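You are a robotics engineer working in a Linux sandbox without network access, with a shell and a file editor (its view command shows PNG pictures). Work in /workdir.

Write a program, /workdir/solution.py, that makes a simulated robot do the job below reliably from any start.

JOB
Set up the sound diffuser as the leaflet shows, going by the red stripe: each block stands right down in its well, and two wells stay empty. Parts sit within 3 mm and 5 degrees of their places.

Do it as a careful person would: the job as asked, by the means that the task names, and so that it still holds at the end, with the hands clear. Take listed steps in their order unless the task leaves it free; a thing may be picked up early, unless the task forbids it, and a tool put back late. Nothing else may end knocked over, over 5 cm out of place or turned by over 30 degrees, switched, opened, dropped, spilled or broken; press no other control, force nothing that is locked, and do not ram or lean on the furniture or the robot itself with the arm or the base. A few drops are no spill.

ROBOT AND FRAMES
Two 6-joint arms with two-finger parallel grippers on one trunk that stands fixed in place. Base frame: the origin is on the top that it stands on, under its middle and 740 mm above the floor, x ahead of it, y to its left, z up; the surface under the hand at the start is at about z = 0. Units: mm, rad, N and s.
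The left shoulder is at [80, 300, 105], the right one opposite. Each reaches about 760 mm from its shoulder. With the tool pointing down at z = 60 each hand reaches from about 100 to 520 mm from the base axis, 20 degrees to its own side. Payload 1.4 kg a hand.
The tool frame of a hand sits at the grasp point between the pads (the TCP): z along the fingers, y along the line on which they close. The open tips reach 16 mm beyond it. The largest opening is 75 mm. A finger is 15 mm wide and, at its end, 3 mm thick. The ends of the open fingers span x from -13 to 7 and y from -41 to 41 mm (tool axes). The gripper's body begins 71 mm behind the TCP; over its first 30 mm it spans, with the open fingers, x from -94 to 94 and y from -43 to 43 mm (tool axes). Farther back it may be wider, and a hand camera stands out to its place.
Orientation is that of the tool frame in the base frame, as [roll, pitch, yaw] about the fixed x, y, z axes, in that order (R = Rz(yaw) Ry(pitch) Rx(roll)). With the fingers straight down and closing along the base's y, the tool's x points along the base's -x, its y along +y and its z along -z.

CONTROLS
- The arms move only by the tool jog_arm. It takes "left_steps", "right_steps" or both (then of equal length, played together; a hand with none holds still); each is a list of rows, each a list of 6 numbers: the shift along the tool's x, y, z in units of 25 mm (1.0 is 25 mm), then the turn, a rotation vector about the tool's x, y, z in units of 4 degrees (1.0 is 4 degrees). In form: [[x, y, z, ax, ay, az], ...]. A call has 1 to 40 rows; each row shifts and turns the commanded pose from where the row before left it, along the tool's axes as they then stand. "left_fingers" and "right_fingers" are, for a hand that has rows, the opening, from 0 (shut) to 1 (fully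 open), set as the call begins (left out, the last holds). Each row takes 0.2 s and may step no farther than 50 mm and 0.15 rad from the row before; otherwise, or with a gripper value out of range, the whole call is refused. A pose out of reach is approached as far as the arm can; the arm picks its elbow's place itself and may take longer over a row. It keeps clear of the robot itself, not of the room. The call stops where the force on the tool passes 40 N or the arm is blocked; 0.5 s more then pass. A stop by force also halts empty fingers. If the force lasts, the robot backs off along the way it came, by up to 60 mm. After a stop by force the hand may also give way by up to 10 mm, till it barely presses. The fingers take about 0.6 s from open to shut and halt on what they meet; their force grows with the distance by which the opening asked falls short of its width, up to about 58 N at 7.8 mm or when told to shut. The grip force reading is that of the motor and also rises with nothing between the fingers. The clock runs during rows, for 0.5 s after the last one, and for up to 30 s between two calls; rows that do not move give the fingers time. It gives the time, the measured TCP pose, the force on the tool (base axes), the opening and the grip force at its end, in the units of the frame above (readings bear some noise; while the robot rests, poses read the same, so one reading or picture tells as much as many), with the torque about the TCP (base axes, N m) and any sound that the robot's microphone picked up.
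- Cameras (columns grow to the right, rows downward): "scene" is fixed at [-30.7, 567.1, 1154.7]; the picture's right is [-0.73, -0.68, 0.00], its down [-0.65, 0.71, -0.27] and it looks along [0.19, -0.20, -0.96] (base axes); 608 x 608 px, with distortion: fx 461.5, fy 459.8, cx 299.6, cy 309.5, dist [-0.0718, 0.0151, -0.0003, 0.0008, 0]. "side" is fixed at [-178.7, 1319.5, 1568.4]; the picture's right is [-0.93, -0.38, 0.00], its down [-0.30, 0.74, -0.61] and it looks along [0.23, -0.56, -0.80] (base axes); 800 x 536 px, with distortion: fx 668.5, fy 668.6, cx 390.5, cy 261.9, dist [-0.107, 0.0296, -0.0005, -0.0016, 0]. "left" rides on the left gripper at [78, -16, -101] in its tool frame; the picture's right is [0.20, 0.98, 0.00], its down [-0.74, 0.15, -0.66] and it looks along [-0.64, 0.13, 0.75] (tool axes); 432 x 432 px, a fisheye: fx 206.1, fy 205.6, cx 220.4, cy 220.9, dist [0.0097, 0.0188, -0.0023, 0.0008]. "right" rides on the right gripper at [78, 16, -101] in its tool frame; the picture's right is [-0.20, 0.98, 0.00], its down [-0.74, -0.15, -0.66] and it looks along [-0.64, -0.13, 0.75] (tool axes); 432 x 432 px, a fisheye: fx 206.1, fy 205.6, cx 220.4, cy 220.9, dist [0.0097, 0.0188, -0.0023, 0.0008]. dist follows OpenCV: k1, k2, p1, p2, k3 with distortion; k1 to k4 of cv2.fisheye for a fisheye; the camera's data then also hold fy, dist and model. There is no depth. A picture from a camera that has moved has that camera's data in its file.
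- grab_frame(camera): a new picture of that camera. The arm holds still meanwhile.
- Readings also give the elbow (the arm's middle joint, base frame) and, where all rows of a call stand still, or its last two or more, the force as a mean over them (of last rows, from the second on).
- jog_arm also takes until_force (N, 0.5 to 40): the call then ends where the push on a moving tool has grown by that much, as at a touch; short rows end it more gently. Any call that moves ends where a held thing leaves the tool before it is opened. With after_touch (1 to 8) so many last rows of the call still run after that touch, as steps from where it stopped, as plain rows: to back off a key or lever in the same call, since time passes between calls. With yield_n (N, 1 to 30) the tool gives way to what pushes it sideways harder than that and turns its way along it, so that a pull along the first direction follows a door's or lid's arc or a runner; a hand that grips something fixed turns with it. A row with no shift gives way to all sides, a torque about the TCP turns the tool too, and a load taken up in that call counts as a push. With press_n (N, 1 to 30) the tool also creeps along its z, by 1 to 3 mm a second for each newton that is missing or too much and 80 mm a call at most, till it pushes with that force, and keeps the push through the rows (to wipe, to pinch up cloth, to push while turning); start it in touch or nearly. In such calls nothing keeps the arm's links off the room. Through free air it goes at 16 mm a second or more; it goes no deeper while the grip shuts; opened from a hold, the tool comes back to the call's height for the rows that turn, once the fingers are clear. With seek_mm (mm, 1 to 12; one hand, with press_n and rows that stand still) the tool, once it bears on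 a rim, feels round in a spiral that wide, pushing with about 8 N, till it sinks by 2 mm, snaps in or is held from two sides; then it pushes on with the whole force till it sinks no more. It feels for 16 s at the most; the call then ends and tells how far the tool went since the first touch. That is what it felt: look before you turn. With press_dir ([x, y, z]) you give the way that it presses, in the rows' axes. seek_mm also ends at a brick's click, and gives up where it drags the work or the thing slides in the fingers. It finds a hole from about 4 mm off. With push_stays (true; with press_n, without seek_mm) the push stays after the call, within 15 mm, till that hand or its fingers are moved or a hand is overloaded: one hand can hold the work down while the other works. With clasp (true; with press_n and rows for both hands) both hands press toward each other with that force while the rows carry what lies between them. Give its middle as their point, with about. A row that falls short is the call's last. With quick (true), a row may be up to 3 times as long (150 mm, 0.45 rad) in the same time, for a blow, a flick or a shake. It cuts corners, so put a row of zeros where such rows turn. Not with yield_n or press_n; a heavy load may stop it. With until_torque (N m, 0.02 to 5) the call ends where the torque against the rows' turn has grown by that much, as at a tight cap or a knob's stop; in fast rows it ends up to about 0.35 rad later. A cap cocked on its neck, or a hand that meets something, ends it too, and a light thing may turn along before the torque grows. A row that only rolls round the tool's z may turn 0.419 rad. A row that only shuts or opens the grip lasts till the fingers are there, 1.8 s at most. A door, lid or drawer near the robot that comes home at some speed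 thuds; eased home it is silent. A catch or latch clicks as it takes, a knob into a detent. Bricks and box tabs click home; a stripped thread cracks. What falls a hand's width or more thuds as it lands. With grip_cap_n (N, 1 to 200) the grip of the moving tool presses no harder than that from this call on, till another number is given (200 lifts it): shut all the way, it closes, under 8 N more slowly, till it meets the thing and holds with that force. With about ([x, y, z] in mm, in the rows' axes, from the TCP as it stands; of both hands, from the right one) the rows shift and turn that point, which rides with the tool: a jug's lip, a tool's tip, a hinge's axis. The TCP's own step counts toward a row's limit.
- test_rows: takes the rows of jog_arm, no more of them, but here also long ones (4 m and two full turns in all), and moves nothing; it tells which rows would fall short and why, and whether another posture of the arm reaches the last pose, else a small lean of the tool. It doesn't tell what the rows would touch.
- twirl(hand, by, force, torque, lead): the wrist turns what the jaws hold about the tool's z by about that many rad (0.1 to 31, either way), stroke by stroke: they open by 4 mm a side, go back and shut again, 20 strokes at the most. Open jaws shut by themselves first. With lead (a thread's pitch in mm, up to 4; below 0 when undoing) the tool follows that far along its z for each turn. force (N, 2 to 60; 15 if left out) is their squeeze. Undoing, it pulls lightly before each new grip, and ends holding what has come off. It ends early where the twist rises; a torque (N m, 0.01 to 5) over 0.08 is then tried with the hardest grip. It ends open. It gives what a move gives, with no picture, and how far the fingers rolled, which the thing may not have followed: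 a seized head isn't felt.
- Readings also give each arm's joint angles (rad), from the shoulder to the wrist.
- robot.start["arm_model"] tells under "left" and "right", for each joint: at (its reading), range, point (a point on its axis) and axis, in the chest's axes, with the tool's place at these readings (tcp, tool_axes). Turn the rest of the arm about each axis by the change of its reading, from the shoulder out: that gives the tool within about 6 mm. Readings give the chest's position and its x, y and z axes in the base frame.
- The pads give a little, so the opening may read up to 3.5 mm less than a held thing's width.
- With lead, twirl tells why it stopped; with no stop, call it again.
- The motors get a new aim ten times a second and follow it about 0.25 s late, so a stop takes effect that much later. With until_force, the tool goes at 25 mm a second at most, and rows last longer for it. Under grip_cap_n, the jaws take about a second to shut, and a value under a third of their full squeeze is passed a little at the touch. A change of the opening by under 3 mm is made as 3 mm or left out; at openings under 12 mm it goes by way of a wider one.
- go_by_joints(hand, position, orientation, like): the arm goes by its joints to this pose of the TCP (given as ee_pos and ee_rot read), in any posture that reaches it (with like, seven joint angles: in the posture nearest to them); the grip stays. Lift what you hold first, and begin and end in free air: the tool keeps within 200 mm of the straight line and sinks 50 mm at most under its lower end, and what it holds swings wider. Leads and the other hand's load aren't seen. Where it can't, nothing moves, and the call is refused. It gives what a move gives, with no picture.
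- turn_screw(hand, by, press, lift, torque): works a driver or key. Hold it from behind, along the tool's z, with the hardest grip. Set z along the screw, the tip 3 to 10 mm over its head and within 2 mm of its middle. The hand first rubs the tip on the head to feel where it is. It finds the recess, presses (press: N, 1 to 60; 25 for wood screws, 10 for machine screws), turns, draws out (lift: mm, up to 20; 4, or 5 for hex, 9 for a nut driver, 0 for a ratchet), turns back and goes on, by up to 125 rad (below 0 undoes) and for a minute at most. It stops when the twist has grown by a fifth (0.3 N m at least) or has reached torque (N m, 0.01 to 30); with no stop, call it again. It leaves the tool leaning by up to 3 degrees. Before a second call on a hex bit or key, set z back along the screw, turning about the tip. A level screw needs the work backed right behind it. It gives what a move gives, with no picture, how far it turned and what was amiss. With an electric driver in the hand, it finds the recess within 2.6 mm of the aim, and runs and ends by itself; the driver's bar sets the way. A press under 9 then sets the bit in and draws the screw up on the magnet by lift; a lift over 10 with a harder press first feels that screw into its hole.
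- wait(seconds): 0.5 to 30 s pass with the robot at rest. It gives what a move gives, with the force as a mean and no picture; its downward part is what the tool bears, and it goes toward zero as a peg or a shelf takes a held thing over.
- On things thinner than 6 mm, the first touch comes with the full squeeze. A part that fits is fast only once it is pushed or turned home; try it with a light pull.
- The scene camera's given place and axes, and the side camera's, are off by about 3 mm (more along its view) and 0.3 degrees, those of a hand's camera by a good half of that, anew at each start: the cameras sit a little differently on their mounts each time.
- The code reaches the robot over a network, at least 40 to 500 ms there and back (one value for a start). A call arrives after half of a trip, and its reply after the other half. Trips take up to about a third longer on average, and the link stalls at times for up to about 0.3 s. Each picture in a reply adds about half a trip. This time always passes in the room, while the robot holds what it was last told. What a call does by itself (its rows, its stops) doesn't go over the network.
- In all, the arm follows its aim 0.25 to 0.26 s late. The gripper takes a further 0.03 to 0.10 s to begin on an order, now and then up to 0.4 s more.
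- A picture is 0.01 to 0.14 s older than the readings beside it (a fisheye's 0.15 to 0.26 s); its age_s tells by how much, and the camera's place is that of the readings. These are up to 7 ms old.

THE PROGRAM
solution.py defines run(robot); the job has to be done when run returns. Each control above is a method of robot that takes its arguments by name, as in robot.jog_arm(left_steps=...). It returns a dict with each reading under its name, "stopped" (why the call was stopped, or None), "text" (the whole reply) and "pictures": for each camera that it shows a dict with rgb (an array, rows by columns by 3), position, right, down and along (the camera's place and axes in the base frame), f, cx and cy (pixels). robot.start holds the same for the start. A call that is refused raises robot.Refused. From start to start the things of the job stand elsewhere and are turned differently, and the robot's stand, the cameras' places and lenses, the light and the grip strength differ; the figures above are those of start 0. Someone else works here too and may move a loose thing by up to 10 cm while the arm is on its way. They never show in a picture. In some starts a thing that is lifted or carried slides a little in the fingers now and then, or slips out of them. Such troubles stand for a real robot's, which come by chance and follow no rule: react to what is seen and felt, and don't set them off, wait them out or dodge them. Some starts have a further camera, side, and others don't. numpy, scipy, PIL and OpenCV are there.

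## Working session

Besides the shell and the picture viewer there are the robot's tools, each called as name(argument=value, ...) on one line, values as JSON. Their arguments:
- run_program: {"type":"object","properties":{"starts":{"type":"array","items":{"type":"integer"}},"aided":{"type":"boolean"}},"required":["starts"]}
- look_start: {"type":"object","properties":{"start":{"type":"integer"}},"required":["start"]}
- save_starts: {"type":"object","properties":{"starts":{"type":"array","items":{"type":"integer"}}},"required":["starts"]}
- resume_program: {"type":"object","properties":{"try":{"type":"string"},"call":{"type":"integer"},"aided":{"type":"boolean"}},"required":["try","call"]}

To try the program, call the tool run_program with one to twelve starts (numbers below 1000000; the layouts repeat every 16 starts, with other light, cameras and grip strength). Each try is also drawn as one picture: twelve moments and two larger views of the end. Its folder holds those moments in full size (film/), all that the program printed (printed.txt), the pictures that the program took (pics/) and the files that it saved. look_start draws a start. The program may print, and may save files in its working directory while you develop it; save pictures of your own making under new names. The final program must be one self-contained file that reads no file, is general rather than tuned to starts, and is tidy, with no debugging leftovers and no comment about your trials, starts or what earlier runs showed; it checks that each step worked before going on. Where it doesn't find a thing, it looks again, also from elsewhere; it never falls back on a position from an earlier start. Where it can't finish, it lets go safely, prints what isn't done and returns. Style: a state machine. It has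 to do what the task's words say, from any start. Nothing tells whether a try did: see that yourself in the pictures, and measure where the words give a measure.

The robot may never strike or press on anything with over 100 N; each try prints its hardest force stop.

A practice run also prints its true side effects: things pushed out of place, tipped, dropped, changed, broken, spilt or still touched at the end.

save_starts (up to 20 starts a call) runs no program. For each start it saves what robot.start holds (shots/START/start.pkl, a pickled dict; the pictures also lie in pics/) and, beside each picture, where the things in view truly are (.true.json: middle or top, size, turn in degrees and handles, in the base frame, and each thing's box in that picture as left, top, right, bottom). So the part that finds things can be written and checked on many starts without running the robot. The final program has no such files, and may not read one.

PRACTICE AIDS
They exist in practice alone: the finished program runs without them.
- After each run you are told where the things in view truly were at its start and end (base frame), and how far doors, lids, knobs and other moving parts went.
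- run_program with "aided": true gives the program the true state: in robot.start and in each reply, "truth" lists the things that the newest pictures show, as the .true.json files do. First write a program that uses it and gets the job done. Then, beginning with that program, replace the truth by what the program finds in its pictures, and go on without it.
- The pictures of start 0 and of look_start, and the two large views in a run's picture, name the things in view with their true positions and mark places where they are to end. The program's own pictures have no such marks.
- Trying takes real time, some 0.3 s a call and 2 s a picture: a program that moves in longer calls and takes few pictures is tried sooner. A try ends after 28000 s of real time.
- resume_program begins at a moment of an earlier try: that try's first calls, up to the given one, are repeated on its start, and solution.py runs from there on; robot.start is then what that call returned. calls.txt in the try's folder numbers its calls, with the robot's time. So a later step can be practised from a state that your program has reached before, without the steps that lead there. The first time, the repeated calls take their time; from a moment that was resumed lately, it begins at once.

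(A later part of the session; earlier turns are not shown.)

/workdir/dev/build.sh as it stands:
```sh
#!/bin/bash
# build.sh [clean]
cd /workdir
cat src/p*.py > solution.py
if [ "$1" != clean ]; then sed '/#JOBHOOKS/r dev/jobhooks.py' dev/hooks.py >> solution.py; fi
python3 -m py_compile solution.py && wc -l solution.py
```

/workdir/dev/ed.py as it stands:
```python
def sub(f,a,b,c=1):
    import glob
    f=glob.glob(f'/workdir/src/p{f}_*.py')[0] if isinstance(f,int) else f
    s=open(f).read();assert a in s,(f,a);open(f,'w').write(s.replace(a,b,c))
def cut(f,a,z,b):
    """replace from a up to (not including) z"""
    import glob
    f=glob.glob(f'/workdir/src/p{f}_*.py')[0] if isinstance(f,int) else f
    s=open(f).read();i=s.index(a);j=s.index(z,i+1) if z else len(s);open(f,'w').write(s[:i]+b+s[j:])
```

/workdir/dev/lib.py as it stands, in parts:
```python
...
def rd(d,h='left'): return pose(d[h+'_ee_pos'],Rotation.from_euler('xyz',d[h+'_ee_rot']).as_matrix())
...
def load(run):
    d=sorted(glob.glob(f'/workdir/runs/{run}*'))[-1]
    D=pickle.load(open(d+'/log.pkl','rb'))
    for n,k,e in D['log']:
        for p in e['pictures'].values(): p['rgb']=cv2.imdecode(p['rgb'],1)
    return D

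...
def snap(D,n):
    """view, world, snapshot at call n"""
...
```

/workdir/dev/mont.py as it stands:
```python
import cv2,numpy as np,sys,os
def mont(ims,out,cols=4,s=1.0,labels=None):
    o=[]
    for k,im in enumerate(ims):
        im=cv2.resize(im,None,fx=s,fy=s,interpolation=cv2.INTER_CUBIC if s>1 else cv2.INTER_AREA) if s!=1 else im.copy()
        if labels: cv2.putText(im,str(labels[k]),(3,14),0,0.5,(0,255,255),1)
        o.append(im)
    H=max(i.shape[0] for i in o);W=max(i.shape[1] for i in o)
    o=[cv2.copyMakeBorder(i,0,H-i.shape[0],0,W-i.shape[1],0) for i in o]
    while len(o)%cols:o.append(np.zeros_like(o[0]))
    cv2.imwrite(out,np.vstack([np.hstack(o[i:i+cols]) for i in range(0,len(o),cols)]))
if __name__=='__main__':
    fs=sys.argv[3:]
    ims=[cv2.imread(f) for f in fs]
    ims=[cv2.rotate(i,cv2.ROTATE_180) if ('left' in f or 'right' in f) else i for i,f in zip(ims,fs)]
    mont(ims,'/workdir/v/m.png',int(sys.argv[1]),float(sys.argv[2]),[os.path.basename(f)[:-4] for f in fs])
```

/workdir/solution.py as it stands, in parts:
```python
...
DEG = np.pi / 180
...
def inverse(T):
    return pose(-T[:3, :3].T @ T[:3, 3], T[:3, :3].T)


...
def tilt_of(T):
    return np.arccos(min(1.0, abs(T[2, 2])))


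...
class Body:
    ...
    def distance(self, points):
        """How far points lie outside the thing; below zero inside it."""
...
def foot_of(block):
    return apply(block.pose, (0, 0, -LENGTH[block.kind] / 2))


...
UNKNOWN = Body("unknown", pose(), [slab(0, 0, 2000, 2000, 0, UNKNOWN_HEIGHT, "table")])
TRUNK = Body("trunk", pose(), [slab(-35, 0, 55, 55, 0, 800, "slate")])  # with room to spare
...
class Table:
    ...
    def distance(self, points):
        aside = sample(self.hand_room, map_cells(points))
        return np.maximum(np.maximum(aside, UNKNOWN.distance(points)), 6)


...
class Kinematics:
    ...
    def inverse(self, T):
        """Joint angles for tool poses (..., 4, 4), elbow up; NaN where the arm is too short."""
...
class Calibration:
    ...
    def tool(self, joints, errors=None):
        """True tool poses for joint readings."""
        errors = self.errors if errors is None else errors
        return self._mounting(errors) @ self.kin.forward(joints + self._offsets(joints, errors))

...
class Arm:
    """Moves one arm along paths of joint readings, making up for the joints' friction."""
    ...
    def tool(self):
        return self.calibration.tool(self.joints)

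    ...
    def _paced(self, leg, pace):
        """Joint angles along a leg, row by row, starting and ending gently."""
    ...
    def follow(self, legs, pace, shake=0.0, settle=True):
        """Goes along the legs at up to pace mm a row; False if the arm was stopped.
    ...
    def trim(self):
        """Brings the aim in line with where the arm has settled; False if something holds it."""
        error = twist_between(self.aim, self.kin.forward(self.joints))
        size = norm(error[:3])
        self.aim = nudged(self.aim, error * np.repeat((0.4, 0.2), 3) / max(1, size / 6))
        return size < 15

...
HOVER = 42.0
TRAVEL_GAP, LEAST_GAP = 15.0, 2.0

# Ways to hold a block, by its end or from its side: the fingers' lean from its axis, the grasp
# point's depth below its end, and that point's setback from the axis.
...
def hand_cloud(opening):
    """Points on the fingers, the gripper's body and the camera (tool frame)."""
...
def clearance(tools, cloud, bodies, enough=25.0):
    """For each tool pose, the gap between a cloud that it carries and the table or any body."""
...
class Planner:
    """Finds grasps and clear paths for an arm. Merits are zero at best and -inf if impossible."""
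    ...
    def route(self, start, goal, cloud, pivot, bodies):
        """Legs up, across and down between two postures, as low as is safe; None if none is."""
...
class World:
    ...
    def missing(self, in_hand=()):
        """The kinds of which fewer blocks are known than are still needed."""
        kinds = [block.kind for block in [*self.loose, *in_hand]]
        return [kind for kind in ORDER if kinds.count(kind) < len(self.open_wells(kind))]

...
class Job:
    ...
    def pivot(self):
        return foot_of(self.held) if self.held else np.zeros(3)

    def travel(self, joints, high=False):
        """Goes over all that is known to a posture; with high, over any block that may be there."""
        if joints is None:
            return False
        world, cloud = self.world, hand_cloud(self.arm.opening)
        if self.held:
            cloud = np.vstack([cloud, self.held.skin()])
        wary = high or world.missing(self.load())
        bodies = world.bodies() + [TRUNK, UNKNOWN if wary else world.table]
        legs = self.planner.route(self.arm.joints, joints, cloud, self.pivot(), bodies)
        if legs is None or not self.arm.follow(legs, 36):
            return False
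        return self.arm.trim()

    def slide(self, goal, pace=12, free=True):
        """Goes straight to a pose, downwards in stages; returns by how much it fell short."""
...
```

```bash
cd /workdir && cp solution.py /workdir/dev/solution_run025.py && python3 - <<'E'
exec(open('/workdir/dev/ed.py').read())
sub(5,"TRAVEL_GAP, LEAST_GAP = 15.0, 2.0\n","TRAVEL_GAP, LEAST_GAP = 15.0, 2.0\nSLIDE_ROOM = 20.0  # kept free under a carried block, which may slide down in the fingers\n")
sub(7,'''    def travel(self, joints, high=False):
        """Goes over all that is known to a posture; with high, over any block that may be there."""
        if joints is None:
            return False
        world, cloud = self.world, hand_cloud(self.arm.opening)
        if self.held:
            cloud = np.vstack([cloud, self.held.skin()])
        wary = high or world.missing(self.load())
        bodies = world.bodies() + [TRUNK, UNKNOWN if wary else world.table]
        legs = self.planner.route(self.arm.joints, joints, cloud, self.pivot(), bodies)
        if legs is None or not self.arm.follow(legs, 36):
            return False
        return self.arm.trim()
''','''    def clouds(self):
        """Points on the hand and its load (tool frame), with ever less room for a slide."""
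        hand = hand_cloud(self.arm.opening)
        if self.held is None:
            return [hand]
        skin, down = self.held.skin(), -self.arm.tool[2, :3]
        return [np.vstack([hand, skin, skin + share * SLIDE_ROOM * down]) for share in (1, 0.5, 0)]

    def travel(self, joints, high=False):
        """Goes over all that is known to a posture; with high, over any block that may be there."""
        if joints is None:
            return False
        world = self.world
        wary = high or world.missing(self.load())
        bodies = world.bodies() + [TRUNK, UNKNOWN if wary else world.table]
        for cloud in self.clouds():
            legs = self.planner.route(self.arm.joints, joints, cloud, self.pivot(), bodies)
            if legs is not None:
                return self.arm.follow(legs, 36) and self.arm.trim()
        return False
''')
E
cat > dev/t62.py <<'E'
exec(open('/workdir/dev/lib.py').read())
# each logged carry planned anew, with and without room for a slide
out=[]
for d in sorted(sum((glob.glob(f'/workdir/runs/{a}*') for a in sys.argv[1:]),[])):
    D=load(d.split('/')[-1]);S=D['snaps']
    for a,s0 in zip(S,S[1:]):
        if a['held'] is not None or s0['held'] is None: continue
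        v,w,s=snap(D,s0['n']);cal=s['cal'];held=s['held'];pl=Planner(cal)
        L=D['log'][a['n']:s['n']-1];k=max(i for i,c in enumerate(L) if c[1].get('left_fingers')==0)
        q0=cal.kin.inverse(rd(L[k][2]));down=-cal.tool(q0)[2,:3];skin=held.skin();row=[]
        for room in (0,SLIDE_ROOM):
            t=time.process_time()
            legs=pl.route(q0,s['joints'],np.vstack([hand_cloud(35),skin,skin+room*down]),foot_of(held),w.bodies()+[TRUNK,w.table]);t=time.process_time()-t
            if legs is None: print('none',d[-3:],s['n'],room);row+=[np.nan]*5;continue
            T=cal.tool(np.vstack(legs))
            g=min([50]+[b.distance((skin+24*down)@T[:,:3,:3].transpose(0,2,1)+T[:,None,:3,3]).min() for b in w.loose])
            arm=Arm.__new__(Arm);arm.kin=cal.kin
            row+=[max(tilt_of(x@held.pose) for x in T)/DEG,g,sum(len(arm._paced(l,36)) for l in legs),t,clearance(T,hand_cloud(35),w.bodies()+[TRUNK]).min()]
        out.append(row)
        if row[5]>25 or row[6]<8: print(d[-3:],s['n'],held.kind,np.array(row))
out=np.array(out);print(len(out),'tilt, gap to loose if slid, rows, cpu, hand gap (old | new)')
for p in (0,2,10,50,90,98,100): print(p,np.nanpercentile(out,p,0))
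E
(python3 dev/t62.py 023 > /tmp/a.txt 2>&1 & python3 dev/t62.py 024 > /tmp/b.txt 2>&1; wait); cat /tmp/a.txt /tmp/b.txt
```

```text
100 281 teal [20.79  6.58 48.    0.24 25.   25.29 21.2  49.    0.33 25.  ]
101 55 white [18.16 23.19 51.    0.23 12.66 28.66 29.82 56.    0.31 12.66]
101 192 orange [19.44  2.59 33.    0.19 13.82 28.44 28.8  35.    0.25 13.82]
101 283 teal [23.83  3.58 29.    0.21 25.   28.33 18.1  30.    0.28 25.  ]
102 293 teal [22.35  7.03 29.    0.21 25.   26.85 20.15 31.    0.27 25.  ]
103 55 white [18.13 24.44 51.    0.23 13.2  28.63 30.77 55.    0.31 13.2 ]
103 329 teal [24.22  4.65 29.    0.21 25.   27.22 17.82 29.    0.28 25.  ]
104 190 orange [21.04 19.61 32.    0.32 11.15 25.54 28.95 35.    0.43 11.15]
104 262 teal [28.16 19.65 49.    0.25 25.   32.67 27.65 51.    0.35 25.  ]
105 291 teal [23.74 -0.92 67.    0.42 25.   28.24 12.55 67.    0.57 25.  ]
106 123 white [22.47 23.03 52.    0.23 11.77 31.47 29.46 55.    0.33 11.77]
106 156 orange [22.28 11.77 51.    0.26 19.06 25.27 25.81 52.    0.32 19.06]
106 207 brown [ 1.34  1.55 19.    0.09 17.24  1.34  1.55 19.    0.1  17.24]
106 237 orange [89.94 17.54 45.    0.44  4.76 89.94 17.54 45.    0.51  4.76]
106 318 orange [89.82 50.   71.    1.    5.08 89.82 50.   71.    1.04  5.08]
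107 221 orange [19.59 18.21 33.    0.33  9.39 33.09 29.63 38.    0.45  9.39]
107 288 teal [26.67 19.61 49.    0.27 25.   31.17 26.86 51.    0.36 25.  ]
108 272 teal [28.38  5.5  47.    0.26 18.45 26.88 16.34 47.    0.35 18.45]
109 274 teal [22.66  5.32 48.    0.24 25.   27.16 18.54 49.    0.33 25.  ]
110 72 white [15.06 23.43 51.    0.22 13.07 25.55 30.72 55.    0.3  13.07]
110 192 orange [13.16 15.18 27.    0.13 14.99 25.16 23.36 32.    0.2  14.99]
110 281 teal [25.26 -3.06 66.    0.44 25.   34.26 23.33 70.    0.65 25.  ]
111 221 orange [60.3  50.   18.    0.16 12.54 60.3  50.   19.    0.19 12.54]
111 429 teal [22.47  4.67 29.    0.21 25.   26.97 19.52 30.    0.28 25.  ]
221 tilt, gap to loose if slid, rows, cpu, hand gap (old | new)
0 [ 0.09 -7.75 10.    0.01  4.76  0.09  1.55 14.    0.09  4.76]
2 [ 0.3  -5.5  18.    0.02  5.91  0.38 11.21 19.    0.14  5.91]
10 [ 1.3  -3.34 23.    0.12  8.23  4.84 13.88 27.    0.19  8.23]
50 [ 7.71 17.04 30.    0.2  15.36 13.42 27.29 33.    0.28 15.36]
90 [19.08 50.   51.    0.28 25.   25.16 50.   53.    0.38 25.  ]
98 [27.57 50.   70.    0.35 25.   32.92 50.   71.6   0.49 25.  ]
100 [89.94 50.   72.    1.   25.   89.94 50.   73.    1.04 25.  ]
112 274 teal [23.83  1.3  67.    0.4  25.   29.83 13.71 67.    0.55 25.  ]
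113 72 white [15.13 23.36 51.    0.22 13.26 25.62 30.52 55.    0.29 13.26]
113 193 orange [17.87  5.94 22.    0.19  5.91 25.37 29.19 25.    0.27  5.91]
113 260 teal [29.69 19.64 29.    0.23 25.   32.69 27.72 30.    0.32 25.  ]
114 73 white [16.88 21.19 50.    0.24 13.37 27.38 29.72 54.    0.32 13.37]
114 197 orange [19.18  2.42 33.    0.18 13.16 31.18 29.24 37.    0.25 13.16]
114 263 teal [23.74 12.95 46.    0.29 18.51 25.24 26.35 48.    0.41 18.51]
115 55 white [18.22 24.5  51.    0.23 12.64 28.71 30.22 56.    0.34 12.64]
115 300 teal [25.34 -0.66 67.    0.42 25.   28.34 12.32 67.    0.57 25.  ]
116 177 orange [14.94 32.18 50.    0.25 17.31 25.44 32.18 53.    0.36 17.31]
116 276 teal [22.19  2.86 67.    0.37 25.   31.19 27.14 70.    0.56 25.  ]
117 55 white [19.65 23.82 52.    0.23 14.02 30.15 29.32 55.    0.31 14.02]
117 191 orange [20.83  5.17 33.    0.18 13.23 31.33 28.81 36.    0.24 13.23]
117 299 teal [22.34 -4.14 27.    0.18 25.   29.84 19.85 29.    0.27 25.  ]
118 181 orange [19.39 31.67 71.    0.36 25.   25.39 31.67 72.    0.46 25.  ]
118 201 orange [16.22 19.46 32.    0.31 10.44 26.72 29.51 36.    0.43 10.44]
118 296 teal [22.14  3.4  67.    0.37 25.   26.64 15.01 69.    0.52 25.  ]
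119 55 white [16.64 24.74 51.    0.23 13.16 27.13 29.74 54.    0.32 13.16]
119 299 teal [19.37 -5.41 46.    0.24 16.5  29.87 19.13 48.    0.36 16.5 ]
120 193 orange [18.23  3.5  33.    0.19 13.35 27.23 28.57 36.    0.26 13.35]
120 257 teal [25.24 13.84 47.    0.32 17.33 25.24 13.84 47.    0.68 17.33]
none 120 366 20.0
121 56 white [19.51 23.86 52.    0.22 12.93 28.51 30.77 55.    0.31 12.93]
121 196 orange [17.79  6.13 23.    0.19  6.91 25.29 28.35 25.    0.27  6.91]
121 269 teal [28.37 12.03 67.    0.43 25.   32.87 25.85 70.    0.58 25.  ]
122 56 white [16.72  1.31 51.    0.25  6.8  27.22 28.84 54.    0.33  6.8 ]
122 155 orange [22.46 12.12 51.    0.27 20.45 26.96 26.44 51.    0.34 20.45]
122 265 brown [13.01 -1.51 53.    0.32 14.28 16.01 -1.24 54.    0.38 14.28]
122 296 brown [13.72 -4.28 48.    0.32 23.03 19.71  5.53 50.    0.43 23.03]
122 314 orange [89.99 19.69 40.    0.33  8.06 89.99 19.69 40.    0.34  8.06]
123 55 white [16.83 24.04 51.    0.24 13.31 27.33 30.52 54.    0.34 13.31]
123 183 orange [16.65 32.83 51.    0.29 17.37 27.15 32.83 55.    0.4  17.37]
123 274 teal [26.68 14.38 68.    0.45 25.   31.18 26.88 70.    0.62 25.  ]
220 tilt, gap to loose if slid, rows, cpu, hand gap (old | new)
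0 [ 0.3  -5.41  6.    0.01  5.29  0.32 -1.24  7.    0.05  5.29]
2 [ 0.59 -4.38 17.    0.02  5.98  2.76 12.24 20.    0.16  5.97]
10 [ 1.71 -2.59 23.    0.14  8.67  6.94 20.28 27.    0.21  8.67]
50 [ 8.98 22.38 32.    0.21 17.42 13.77 29.   34.    0.28 17.37]
90 [18.87 50.   52.    0.3  25.   26.65 50.   55.    0.4  25.  ]
98 [25.3  50.   70.    0.39 25.   31.18 50.   72.    0.55 25.  ]
100 [89.99 50.   71.    0.45 25.   89.99 50.   73.    0.68 25.  ]
```

```bash
cd /workdir && dev/build.sh && awk 'length>100' src/*.py
```

```text
2268 solution.py
```

run_program(starts=[136,137,138,139,140,141,142,143,144,145,146,147], aided=false)

```text
start 136: the program ran to its end; ended at 1136 s after 384 calls; force stops 0; side effects: none; picture: runs/027_start136/film.png
truly, at the start (base frame, mm): diffuser frame middle [256.0, 261.0, 20.0], turned -89.0 degrees; short block middle [181.0, 499.0, 28.0], turned -95.0 degrees; short block middle [181.0, 88.0, 28.0], turned -88.0 degrees; short block middle [181.0, 566.0, 28.0], turned -92.0 degrees; short block middle [181.0, -180.0, 28.0], turned -85.0 degrees; short block middle [181.0, -113.0, 28.0], turned -89.0 degrees; medium block middle [181.0, 432.0, 40.0], turned -93.0 degrees; medium block middle [181.0, 633.0, 40.0], turned -86.0 degrees; medium block middle [181.0, 700.0, 40.0], turned -90.0 degrees; medium block middle [181.0, 21.0, 40.0], turned -94.0 degrees; long block middle [181.0, -46.0, 53.0], turned -87.0 degrees; long block middle [251.0, 466.0, 53.0], turned -91.0 degrees; long block middle [251.0, -146.0, 53.0], turned -95.0 degrees; long block middle [251.0, -79.0, 53.0], turned -88.0 degrees; extra long block middle [251.0, 600.0, 65.0], turned -92.0 degrees; extra long block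 middle [251.0, 667.0, 65.0], turned -85.0 degrees
truly, at the end (base frame, mm): diffuser frame middle [256.0, 261.0, 20.0], turned -89.0 degrees; short block middle [236.0, 220.0, 48.0], turned 91.0 degrees; short block middle [194.0, 301.0, 48.0], turned 1.0 degrees; short block middle [278.0, 179.0, 48.0], turned 91.0 degrees; short block middle [317.0, 304.0, 48.0], turned 1.0 degrees; short block middle [275.0, 343.0, 48.0], turned 91.0 degrees; medium block middle [318.0, 222.0, 60.0], turned -90.0 degrees; medium block middle [196.0, 178.0, 60.0], turned 1.0 degrees; medium block middle [234.0, 343.0, 60.0], turned 91.0 degrees; medium block middle [236.0, 261.0, 60.0], turned 1.0 degrees; long block middle [235.0, 302.0, 73.0], turned 91.0 degrees; long block middle [278.0, 220.0, 73.0], turned -179.0 degrees; long block middle [317.0, 344.0, 73.0], turned 1.0 degrees; long block middle [319.0, 180.0, 73.0], turned -89.0 degrees; extra long block middle [237.0, 179.0, 85.0], turned -179.0 degrees; extra long block middle [276.0, 302.0, 85.0], turned -179.0 degrees
Done: all 18 blocks stand in their wells.
END t 1135.6 calls 384 real 1746 cpu 105

start 137: the program ran to its end; ended at 1414 s after 452 calls; force stops 0; side effects: none; picture: runs/027_start137/film.png
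truly, at the start (base frame, mm): diffuser frame middle [260.0, 260.0, 20.0], turned -90.0 degrees; short block middle [181.0, 499.0, 28.0], turned -95.0 degrees; short block middle [181.0, 88.0, 28.0], turned -88.0 degrees; short block middle [181.0, 566.0, 28.0], turned -92.0 degrees; short block middle [181.0, -180.0, 28.0], turned -85.0 degrees; short block middle [181.0, -113.0, 28.0], turned -89.0 degrees; medium block middle [181.0, 432.0, 40.0], turned -93.0 degrees; medium block middle [181.0, 633.0, 40.0], turned -86.0 degrees; medium block middle [181.0, 700.0, 40.0], turned -90.0 degrees; medium block middle [181.0, 21.0, 40.0], turned -94.0 degrees; long block middle [181.0, -46.0, 53.0], turned -87.0 degrees; long block middle [251.0, 466.0, 53.0], turned -91.0 degrees; long block middle [251.0, -146.0, 53.0], turned -95.0 degrees; long block middle [251.0, -79.0, 53.0], turned -88.0 degrees; extra long block middle [251.0, 600.0, 65.0], turned -92.0 degrees; extra long block middle [251.0, 667.0, 65.0], turned -85.0 degrees
truly, at the end (base frame, mm): diffuser frame middle [260.0, 260.0, 20.0], turned -90.0 degrees; short block middle [199.0, 301.0, 48.0], turned 90.0 degrees; short block middle [240.0, 219.0, 48.0], turned 90.0 degrees; short block middle [280.0, 178.0, 48.0], turned 90.0 degrees; short block middle [322.0, 301.0, 48.0], turned 0.0 degrees; short block middle [281.0, 342.0, 48.0], turned 90.0 degrees; medium block middle [239.0, 342.0, 60.0], turned -90.0 degrees; medium block middle [199.0, 178.0, 60.0], turned 90.0 degrees; medium block middle [322.0, 219.0, 60.0], turned 90.0 degrees; medium block middle [239.0, 260.0, 60.0], turned 180.0 degrees; long block middle [239.0, 301.0, 73.0], turned -180.0 degrees; long block middle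 [281.0, 219.0, 73.0], turned 180.0 degrees; long block middle [321.0, 178.0, 73.0], turned -90.0 degrees; long block middle [322.0, 342.0, 73.0], turned 0.0 degrees; extra long block middle [198.0, 219.0, 85.0], turned 179.0 degrees; extra long block middle [239.0, 178.0, 85.0], turned -179.0 degrees
Done: all 18 blocks stand in their wells.
END t 1413.6 calls 452 real 2094 cpu 117

start 138: the program ran to its end; ended at 1184 s after 386 calls; force stops 0; side effects: none; picture: runs/027_start138/film.png
truly, at the start (base frame, mm): diffuser frame middle [260.0, 260.0, 20.0], turned -90.0 degrees; short block middle [181.0, 499.0, 28.0], turned -95.0 degrees; short block middle [181.0, 88.0, 28.0], turned -88.0 degrees; short block middle [181.0, 566.0, 28.0], turned -92.0 degrees; short block middle [181.0, -180.0, 28.0], turned -85.0 degrees; short block middle [181.0, -113.0, 28.0], turned -89.0 degrees; medium block middle [181.0, 432.0, 40.0], turned -93.0 degrees; medium block middle [181.0, 633.0, 40.0], turned -86.0 degrees; medium block middle [181.0, 700.0, 40.0], turned -90.0 degrees; medium block middle [181.0, 21.0, 40.0], turned -94.0 degrees; long block middle [181.0, -46.0, 53.0], turned -87.0 degrees; long block middle [251.0, 466.0, 53.0], turned -91.0 degrees; long block middle [251.0, -146.0, 53.0], turned -95.0 degrees; long block middle [251.0, -79.0, 53.0], turned -88.0 degrees; extra long block middle [251.0, 600.0, 65.0], turned -92.0 degrees; extra long block middle [251.0, 667.0, 65.0], turned -85.0 degrees
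truly, at the end (base frame, mm): diffuser frame middle [260.0, 260.0, 20.0], turned -90.0 degrees; short block middle [199.0, 301.0, 48.0], turned 90.0 degrees; short block middle [281.0, 342.0, 48.0], turned 90.0 degrees; short block middle [240.0, 219.0, 48.0], turned 90.0 degrees; short block middle [321.0, 301.0, 48.0], turned 0.0 degrees; short block middle [280.0, 178.0, 48.0], turned 0.0 degrees; medium block middle [198.0, 178.0, 60.0], turned 0.0 degrees; medium block middle [322.0, 219.0, 60.0], turned 90.0 degrees; medium block middle [239.0, 342.0, 60.0], turned 90.0 degrees; medium block middle [239.0, 260.0, 60.0], turned -90.0 degrees; long block middle [280.0, 219.0, 73.0], turned -90.0 degrees; long block middle [322.0, 178.0, 73.0], turned 90.0 degrees; long block middle [239.0, 301.0, 73.0], turned 0.0 degrees; long block middle [321.0, 342.0, 73.0], turned 0.0 degrees; extra long block middle [199.0, 219.0, 85.0], turned -180.0 degrees; extra long block middle [281.0, 301.0, 85.0], turned -179.0 degrees
Done: all 18 blocks stand in their wells.
END t 1184.0 calls 386 real 1787 cpu 107

start 139: the program ran to its end; ended at 1098 s after 376 calls; force stops 0; side effects: none; picture: runs/027_start139/film.png
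truly, at the start (base frame, mm): diffuser frame middle [260.0, 260.0, 20.0], turned -90.0 degrees; short block middle [181.0, 499.0, 28.0], turned -95.0 degrees; short block middle [181.0, 88.0, 28.0], turned -88.0 degrees; short block middle [181.0, 566.0, 28.0], turned -92.0 degrees; short block middle [181.0, -180.0, 28.0], turned -85.0 degrees; short block middle [181.0, -113.0, 28.0], turned -89.0 degrees; medium block middle [181.0, 432.0, 40.0], turned -93.0 degrees; medium block middle [181.0, 633.0, 40.0], turned -86.0 degrees; medium block middle [181.0, 700.0, 40.0], turned -90.0 degrees; medium block middle [181.0, 21.0, 40.0], turned -94.0 degrees; long block middle [181.0, -46.0, 53.0], turned -87.0 degrees; long block middle [251.0, 466.0, 53.0], turned -91.0 degrees; long block middle [251.0, -146.0, 53.0], turned -95.0 degrees; long block middle [251.0, -79.0, 53.0], turned -88.0 degrees; extra long block middle [251.0, 600.0, 65.0], turned -92.0 degrees; extra long block middle [251.0, 667.0, 65.0], turned -85.0 degrees
truly, at the end (base frame, mm): diffuser frame middle [260.0, 260.0, 20.0], turned -90.0 degrees; short block middle [198.0, 301.0, 48.0], turned 91.0 degrees; short block middle [239.0, 219.0, 48.0], turned 90.0 degrees; short block middle [321.0, 301.0, 48.0], turned 90.0 degrees; short block middle [280.0, 178.0, 48.0], turned 0.0 degrees; short block middle [281.0, 342.0, 48.0], turned 0.0 degrees; medium block middle [240.0, 342.0, 60.0], turned -180.0 degrees; medium block middle [322.0, 219.0, 60.0], turned 90.0 degrees; medium block middle [198.0, 178.0, 60.0], turned 91.0 degrees; medium block middle [240.0, 260.0, 60.0], turned -90.0 degrees; long block middle [239.0, 301.0, 73.0], turned -180.0 degrees; long block middle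 [281.0, 219.0, 73.0], turned -180.0 degrees; long block middle [322.0, 178.0, 73.0], turned -91.0 degrees; long block middle [321.0, 342.0, 73.0], turned 0.0 degrees; extra long block middle [199.0, 342.0, 85.0], turned -180.0 degrees; extra long block middle [280.0, 301.0, 85.0], turned -180.0 degrees
Done: all 18 blocks stand in their wells.
END t 1098.4 calls 376 real 1682 cpu 100

start 140: the program ran to its end; ended at 1299 s after 393 calls; force stops 0; side effects: none; picture: runs/027_start140/film.png
truly, at the start (base frame, mm): diffuser frame middle [260.0, 260.0, 20.0], turned -90.0 degrees; short block middle [173.0, 499.0, 28.0], turned -93.0 degrees; short block middle [181.0, 88.0, 28.0], turned -88.0 degrees; short block middle [171.0, 566.0, 28.0], turned -90.0 degrees; short block middle [181.0, -180.0, 28.0], turned -85.0 degrees; short block middle [181.0, -113.0, 28.0], turned -89.0 degrees; medium block middle [175.0, 432.0, 40.0], turned -91.0 degrees; medium block middle [168.0, 633.0, 40.0], turned -84.0 degrees; medium block middle [166.0, 700.0, 40.0], turned -88.0 degrees; medium block middle [181.0, 21.0, 40.0], turned -94.0 degrees; long block middle [181.0, -46.0, 53.0], turned -87.0 degrees; long block middle [244.0, 468.0, 53.0], turned -89.0 degrees; long block middle [251.0, -146.0, 53.0], turned -95.0 degrees; long block middle [251.0, -79.0, 53.0], turned -88.0 degrees; extra long block middle [239.0, 602.0, 65.0], turned -90.0 degrees; extra long block middle [237.0, 668.0, 65.0], turned -83.0 degrees
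truly, at the end (base frame, mm): diffuser frame middle [260.0, 260.0, 20.0], turned -90.0 degrees; short block middle [239.0, 219.0, 48.0], turned 90.0 degrees; short block middle [198.0, 301.0, 48.0], turned 180.0 degrees; short block middle [280.0, 178.0, 48.0], turned 90.0 degrees; short block middle [321.0, 300.0, 48.0], turned 0.0 degrees; short block middle [280.0, 342.0, 48.0], turned 90.0 degrees; medium block middle [321.0, 219.0, 60.0], turned -180.0 degrees; medium block middle [198.0, 178.0, 60.0], turned 0.0 degrees; medium block middle [239.0, 342.0, 60.0], turned 90.0 degrees; medium block middle [239.0, 260.0, 60.0], turned 0.0 degrees; long block middle [239.0, 301.0, 73.0], turned 91.0 degrees; long block middle [281.0, 219.0, 73.0], turned -180.0 degrees; long block middle [321.0, 342.0, 73.0], turned 0.0 degrees; long block middle [321.0, 178.0, 73.0], turned -90.0 degrees; extra long block middle [321.0, 260.0, 85.0], turned 180.0 degrees; extra long block middle [280.0, 301.0, 85.0], turned -179.0 degrees
Done: all 18 blocks stand in their wells.
END t 1298.6 calls 393 real 1896 cpu 107

start 141: the program ran to its end; ended at 1213 s after 376 calls; force stops 0; side effects: none; picture: runs/027_start141/film.png
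truly, at the start (base frame, mm): diffuser frame middle [260.0, 260.0, 20.0], turned -90.0 degrees; short block middle [181.0, 499.0, 28.0], turned -95.0 degrees; short block middle [181.0, 88.0, 28.0], turned -88.0 degrees; short block middle [181.0, 566.0, 28.0], turned -92.0 degrees; short block middle [181.0, -180.0, 28.0], turned -85.0 degrees; short block middle [181.0, -113.0, 28.0], turned -89.0 degrees; medium block middle [181.0, 432.0, 40.0], turned -93.0 degrees; medium block middle [181.0, 633.0, 40.0], turned -86.0 degrees; medium block middle [181.0, 700.0, 40.0], turned -90.0 degrees; medium block middle [181.0, 21.0, 40.0], turned -94.0 degrees; long block middle [181.0, -46.0, 53.0], turned -87.0 degrees; long block middle [251.0, 466.0, 53.0], turned -91.0 degrees; long block middle [251.0, -146.0, 53.0], turned -95.0 degrees; long block middle [251.0, -79.0, 53.0], turned -88.0 degrees; extra long block middle [251.0, 600.0, 65.0], turned -92.0 degrees; extra long block middle [251.0, 667.0, 65.0], turned -85.0 degrees
truly, at the end (base frame, mm): diffuser frame middle [260.0, 260.0, 20.0], turned -90.0 degrees; short block middle [198.0, 301.0, 48.0], turned 90.0 degrees; short block middle [281.0, 178.0, 48.0], turned 91.0 degrees; short block middle [281.0, 342.0, 48.0], turned 90.0 degrees; short block middle [240.0, 219.0, 48.0], turned 0.0 degrees; short block middle [322.0, 301.0, 48.0], turned 0.0 degrees; medium block middle [239.0, 342.0, 60.0], turned -90.0 degrees; medium block middle [321.0, 219.0, 60.0], turned 90.0 degrees; medium block middle [199.0, 178.0, 60.0], turned 90.0 degrees; medium block middle [239.0, 260.0, 60.0], turned -90.0 degrees; long block middle [239.0, 301.0, 73.0], turned -90.0 degrees; long block middle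 [281.0, 219.0, 73.0], turned -180.0 degrees; long block middle [322.0, 342.0, 73.0], turned 0.0 degrees; long block middle [322.0, 178.0, 73.0], turned -90.0 degrees; extra long block middle [198.0, 219.0, 85.0], turned 180.0 degrees; extra long block middle [280.0, 301.0, 85.0], turned -180.0 degrees
Done: all 18 blocks stand in their wells.
END t 1212.9 calls 376 real 1826 cpu 104

start 142: the program ran to its end; ended at 1142 s after 394 calls; force stops 0; side effects: none; picture: runs/027_start142/film.png
truly, at the start (base frame, mm): diffuser frame middle [260.0, 260.0, 20.0], turned -90.0 degrees; short block middle [151.0, 504.0, 28.0], turned -97.0 degrees; short block middle [181.0, 88.0, 28.0], turned -88.0 degrees; short block middle [153.0, 571.0, 28.0], turned -94.0 degrees; short block middle [181.0, -180.0, 28.0], turned -85.0 degrees; short block middle [181.0, -113.0, 28.0], turned -89.0 degrees; medium block middle [149.0, 437.0, 40.0], turned -95.0 degrees; medium block middle [155.0, 638.0, 40.0], turned -88.0 degrees; medium block middle [157.0, 705.0, 40.0], turned -92.0 degrees; medium block middle [181.0, 21.0, 40.0], turned -94.0 degrees; long block middle [181.0, -46.0, 53.0], turned -87.0 degrees; long block middle [220.0, 469.0, 53.0], turned -93.0 degrees; long block middle [251.0, -146.0, 53.0], turned -95.0 degrees; long block middle [251.0, -79.0, 53.0], turned -88.0 degrees; extra long block middle [224.0, 603.0, 65.0], turned -94.0 degrees; extra long block middle [226.0, 670.0, 65.0], turned -87.0 degrees
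truly, at the end (base frame, mm): diffuser frame middle [260.0, 260.0, 20.0], turned -90.0 degrees; short block middle [280.0, 178.0, 48.0], turned 90.0 degrees; short block middle [198.0, 301.0, 48.0], turned 90.0 degrees; short block middle [239.0, 219.0, 48.0], turned 90.0 degrees; short block middle [321.0, 301.0, 48.0], turned -1.0 degrees; short block middle [281.0, 342.0, 48.0], turned 89.0 degrees; medium block middle [322.0, 219.0, 60.0], turned -90.0 degrees; medium block middle [239.0, 342.0, 60.0], turned 89.0 degrees; medium block middle [239.0, 260.0, 60.0], turned 0.0 degrees; medium block middle [199.0, 178.0, 60.0], turned -90.0 degrees; long block middle [239.0, 301.0, 73.0], turned -179.0 degrees; long block middle [322.0, 178.0, 73.0], turned 90.0 degrees; long block middle [280.0, 219.0, 73.0], turned -1.0 degrees; long block middle [322.0, 342.0, 73.0], turned 0.0 degrees; extra long block middle [321.0, 260.0, 85.0], turned -180.0 degrees; extra long block middle [281.0, 301.0, 85.0], turned 180.0 degrees
Done: all 18 blocks stand in their wells.
END t 1142.4 calls 394 real 1749 cpu 103

start 143: the program ran to its end; ended at 1310 s after 396 calls; force stops 0; side effects: none; picture: runs/027_start143/film.png
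truly, at the start (base frame, mm): diffuser frame middle [260.0, 260.0, 20.0], turned -90.0 degrees; short block middle [170.0, 500.0, 28.0], turned -95.0 degrees; short block middle [181.0, 88.0, 28.0], turned -88.0 degrees; short block middle [170.0, 567.0, 28.0], turned -92.0 degrees; short block middle [181.0, -180.0, 28.0], turned -85.0 degrees; short block middle [181.0, -113.0, 28.0], turned -89.0 degrees; medium block middle [171.0, 433.0, 40.0], turned -93.0 degrees; medium block middle [170.0, 634.0, 40.0], turned -86.0 degrees; medium block middle [170.0, 701.0, 40.0], turned -90.0 degrees; medium block middle [181.0, 21.0, 40.0], turned -94.0 degrees; long block middle [181.0, -46.0, 53.0], turned -87.0 degrees; long block middle [241.0, 466.0, 53.0], turned -91.0 degrees; long block middle [251.0, -146.0, 53.0], turned -95.0 degrees; long block middle [251.0, -79.0, 53.0], turned -88.0 degrees; extra long block middle [240.0, 600.0, 65.0], turned -92.0 degrees; extra long block middle [240.0, 667.0, 65.0], turned -85.0 degrees
truly, at the end (base frame, mm): diffuser frame middle [260.0, 260.0, 20.0], turned -90.0 degrees; short block middle [198.0, 301.0, 48.0], turned 90.0 degrees; short block middle [280.0, 178.0, 48.0], turned 90.0 degrees; short block middle [280.0, 342.0, 48.0], turned 91.0 degrees; short block middle [240.0, 219.0, 48.0], turned -1.0 degrees; short block middle [321.0, 301.0, 48.0], turned 0.0 degrees; medium block middle [199.0, 178.0, 60.0], turned 180.0 degrees; medium block middle [321.0, 219.0, 60.0], turned 90.0 degrees; medium block middle [239.0, 342.0, 60.0], turned 90.0 degrees; medium block middle [239.0, 260.0, 60.0], turned 0.0 degrees; long block middle [239.0, 301.0, 73.0], turned 0.0 degrees; long block middle [281.0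, 219.0, 73.0], turned -180.0 degrees; long block middle [321.0, 342.0, 73.0], turned 0.0 degrees; long block middle [322.0, 178.0, 73.0], turned -90.0 degrees; extra long block middle [240.0, 178.0, 85.0], turned 180.0 degrees; extra long block middle [280.0, 301.0, 85.0], turned -180.0 degrees
Done: all 18 blocks stand in their wells.
END t 1310.0 calls 396 real 1884 cpu 110

start 144: the program ran to its end; ended at 1219 s after 378 calls; force stops 0; side effects: none; picture: runs/027_start144/film.png
truly, at the start (base frame, mm): diffuser frame middle [260.0, 260.0, 20.0], turned -90.0 degrees; short block middle [181.0, 499.0, 28.0], turned -95.0 degrees; short block middle [181.0, 88.0, 28.0], turned -88.0 degrees; short block middle [181.0, 566.0, 28.0], turned -92.0 degrees; short block middle [181.0, -180.0, 28.0], turned -85.0 degrees; short block middle [181.0, -113.0, 28.0], turned -89.0 degrees; medium block middle [181.0, 432.0, 40.0], turned -93.0 degrees; medium block middle [181.0, 633.0, 40.0], turned -86.0 degrees; medium block middle [181.0, 700.0, 40.0], turned -90.0 degrees; medium block middle [181.0, 21.0, 40.0], turned -94.0 degrees; long block middle [181.0, -46.0, 53.0], turned -87.0 degrees; long block middle [251.0, 466.0, 53.0], turned -91.0 degrees; long block middle [251.0, -146.0, 53.0], turned -95.0 degrees; long block middle [251.0, -79.0, 53.0], turned -88.0 degrees; extra long block middle [251.0, 600.0, 65.0], turned -92.0 degrees; extra long block middle [251.0, 667.0, 65.0], turned -85.0 degrees
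truly, at the end (base frame, mm): diffuser frame middle [260.0, 260.0, 20.0], turned -90.0 degrees; short block middle [199.0, 301.0, 48.0], turned -180.0 degrees; short block middle [240.0, 219.0, 48.0], turned 90.0 degrees; short block middle [321.0, 301.0, 48.0], turned 90.0 degrees; short block middle [280.0, 178.0, 48.0], turned 0.0 degrees; short block middle [280.0, 342.0, 48.0], turned 0.0 degrees; medium block middle [199.0, 178.0, 60.0], turned 0.0 degrees; medium block middle [321.0, 219.0, 60.0], turned 90.0 degrees; medium block middle [239.0, 342.0, 60.0], turned 90.0 degrees; medium block middle [239.0, 260.0, 60.0], turned -180.0 degrees; long block middle [240.0, 301.0, 73.0], turned -180.0 degrees; long block middle [281.0, 219.0, 73.0], turned 180.0 degrees; long block middle [322.0, 342.0, 73.0], turned 0.0 degrees; long block middle [322.0, 178.0, 73.0], turned -90.0 degrees; extra long block middle [240.0, 178.0, 85.0], turned -180.0 degrees; extra long block middle [199.0, 342.0, 85.0], turned -180.0 degrees
Done: all 18 blocks stand in their wells.
END t 1218.5 calls 378 real 1849 cpu 100

start 145: the program ran to its end; ended at 1329 s after 447 calls; force stops 0; side effects: none; picture: runs/027_start145/film.png
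truly, at the start (base frame, mm): diffuser frame middle [260.0, 260.0, 20.0], turned -90.0 degrees; short block middle [181.0, 499.0, 28.0], turned -95.0 degrees; short block middle [181.0, 88.0, 28.0], turned -88.0 degrees; short block middle [181.0, 566.0, 28.0], turned -92.0 degrees; short block middle [181.0, -180.0, 28.0], turned -85.0 degrees; short block middle [181.0, -113.0, 28.0], turned -89.0 degrees; medium block middle [181.0, 432.0, 40.0], turned -93.0 degrees; medium block middle [181.0, 633.0, 40.0], turned -86.0 degrees; medium block middle [181.0, 700.0, 40.0], turned -90.0 degrees; medium block middle [181.0, 21.0, 40.0], turned -94.0 degrees; long block middle [181.0, -46.0, 53.0], turned -87.0 degrees; long block middle [251.0, 466.0, 53.0], turned -91.0 degrees; long block middle [251.0, -146.0, 53.0], turned -95.0 degrees; long block middle [251.0, -79.0, 53.0], turned -88.0 degrees; extra long block middle [251.0, 600.0, 65.0], turned -92.0 degrees; extra long block middle [251.0, 667.0, 65.0], turned -85.0 degrees
truly, at the end (base frame, mm): diffuser frame middle [260.0, 260.0, 20.0], turned -90.0 degrees; short block middle [280.0, 178.0, 48.0], turned 90.0 degrees; short block middle [281.0, 342.0, 48.0], turned 90.0 degrees; short block middle [198.0, 301.0, 48.0], turned 90.0 degrees; short block middle [240.0, 219.0, 48.0], turned 0.0 degrees; short block middle [321.0, 301.0, 48.0], turned 0.0 degrees; medium block middle [240.0, 342.0, 60.0], turned -90.0 degrees; medium block middle [321.0, 219.0, 60.0], turned 90.0 degrees; medium block middle [198.0, 178.0, 60.0], turned 0.0 degrees; medium block middle [239.0, 260.0, 60.0], turned 0.0 degrees; long block middle [239.0, 301.0, 73.0], turned 0.0 degrees; long block middle [281.0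, 219.0, 73.0], turned -180.0 degrees; long block middle [321.0, 178.0, 73.0], turned -90.0 degrees; long block middle [322.0, 342.0, 73.0], turned 0.0 degrees; extra long block middle [199.0, 342.0, 85.0], turned -179.0 degrees; extra long block middle [281.0, 301.0, 85.0], turned -180.0 degrees
Done: all 18 blocks stand in their wells.
END t 1329.1 calls 447 real 1944 cpu 133

start 146: the program ran to its end; ended at 1446 s after 481 calls; force stops 0; side effects: none; picture: runs/027_start146/film.png
truly, at the start (base frame, mm): diffuser frame middle [260.0, 263.0, 20.0], turned -90.0 degrees; short block middle [160.0, 506.0, 28.0], turned -99.0 degrees; short block middle [174.0, 90.0, 28.0], turned -88.0 degrees; short block middle [164.0, 573.0, 28.0], turned -96.0 degrees; short block middle [176.0, -178.0, 28.0], turned -85.0 degrees; short block middle [175.0, -111.0, 28.0], turned -89.0 degrees; medium block middle [156.0, 439.0, 40.0], turned -97.0 degrees; medium block middle [168.0, 640.0, 40.0], turned -90.0 degrees; medium block middle [172.0, 707.0, 40.0], turned -94.0 degrees; medium block middle [175.0, 23.0, 40.0], turned -94.0 degrees; long block middle [175.0, -44.0, 53.0], turned -87.0 degrees; long block middle [228.0, 469.0, 53.0], turned -95.0 degrees; long block middle [246.0, -144.0, 53.0], turned -95.0 degrees; long block middle [245.0, -77.0, 53.0], turned -88.0 degrees; extra long block middle [236.0, 602.0, 65.0], turned -96.0 degrees; extra long block middle [240.0, 669.0, 65.0], turned -89.0 degrees
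truly, at the end (base frame, mm): diffuser frame middle [260.0, 263.0, 20.0], turned -90.0 degrees; short block middle [280.0, 180.0, 48.0], turned 90.0 degrees; short block middle [280.0, 344.0, 48.0], turned 91.0 degrees; short block middle [198.0, 303.0, 48.0], turned -180.0 degrees; short block middle [239.0, 221.0, 48.0], turned 0.0 degrees; short block middle [322.0, 304.0, 48.0], turned 0.0 degrees; medium block middle [322.0, 222.0, 60.0], turned -90.0 degrees; medium block middle [239.0, 263.0, 60.0], turned -90.0 degrees; medium block middle [239.0, 345.0, 60.0], turned 90.0 degrees; medium block middle [198.0, 181.0, 60.0], turned 90.0 degrees; long block middle [239.0, 304.0, 73.0], turned 90.0 degrees; long block middle [281.0, 222.0, 73.0], turned 180.0 degrees; long block middle [322.0, 345.0, 73.0], turned 0.0 degrees; long block middle [322.0, 180.0, 73.0], turned -90.0 degrees; extra long block middle [198.0, 345.0, 85.0], turned -180.0 degrees; extra long block middle [280.0, 304.0, 85.0], turned -179.0 degrees
Done: all 18 blocks stand in their wells.
END t 1446.4 calls 481 real 2138 cpu 147

start 147: the program ran to its end; ended at 1339 s after 456 calls; force stops 0; side effects: none; picture: runs/027_start147/film.png
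truly, at the start (base frame, mm): diffuser frame middle [260.0, 260.0, 20.0], turned -90.0 degrees; short block middle [181.0, 503.0, 28.0], turned -92.0 degrees; short block middle [181.0, 88.0, 28.0], turned -88.0 degrees; short block middle [178.0, 570.0, 28.0], turned -89.0 degrees; short block middle [181.0, -180.0, 28.0], turned -85.0 degrees; short block middle [181.0, -113.0, 28.0], turned -89.0 degrees; medium block middle [184.0, 436.0, 40.0], turned -90.0 degrees; medium block middle [175.0, 637.0, 40.0], turned -83.0 degrees; medium block middle [172.0, 703.0, 40.0], turned -87.0 degrees; medium block middle [181.0, 21.0, 40.0], turned -94.0 degrees; long block middle [181.0, -46.0, 53.0], turned -87.0 degrees; long block middle [253.0, 472.0, 53.0], turned -88.0 degrees; long block middle [251.0, -146.0, 53.0], turned -95.0 degrees; long block middle [251.0, -79.0, 53.0], turned -88.0 degrees; extra long block middle [247.0, 606.0, 65.0], turned -89.0 degrees; extra long block middle [244.0, 673.0, 65.0], turned -82.0 degrees
truly, at the end (base frame, mm): diffuser frame middle [260.0, 260.0, 20.0], turned -90.0 degrees; short block middle [198.0, 301.0, 48.0], turned 90.0 degrees; short block middle [280.0, 342.0, 48.0], turned 90.0 degrees; short block middle [280.0, 178.0, 48.0], turned 90.0 degrees; short block middle [240.0, 219.0, 48.0], turned 0.0 degrees; short block middle [321.0, 301.0, 48.0], turned 0.0 degrees; medium block middle [240.0, 342.0, 60.0], turned -90.0 degrees; medium block middle [240.0, 260.0, 60.0], turned 0.0 degrees; medium block middle [199.0, 178.0, 60.0], turned 90.0 degrees; medium block middle [322.0, 219.0, 60.0], turned -90.0 degrees; long block middle [239.0, 301.0, 73.0], turned 180.0 degrees; long block middle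 [281.0, 219.0, 73.0], turned -180.0 degrees; long block middle [322.0, 178.0, 73.0], turned -91.0 degrees; long block middle [321.0, 342.0, 73.0], turned -1.0 degrees; extra long block middle [199.0, 219.0, 85.0], turned -180.0 degrees; extra long block middle [240.0, 178.0, 85.0], turned 180.0 degrees
Done: all 18 blocks stand in their wells.
END t 1339.2 calls 456 real 1947 cpu 136
```

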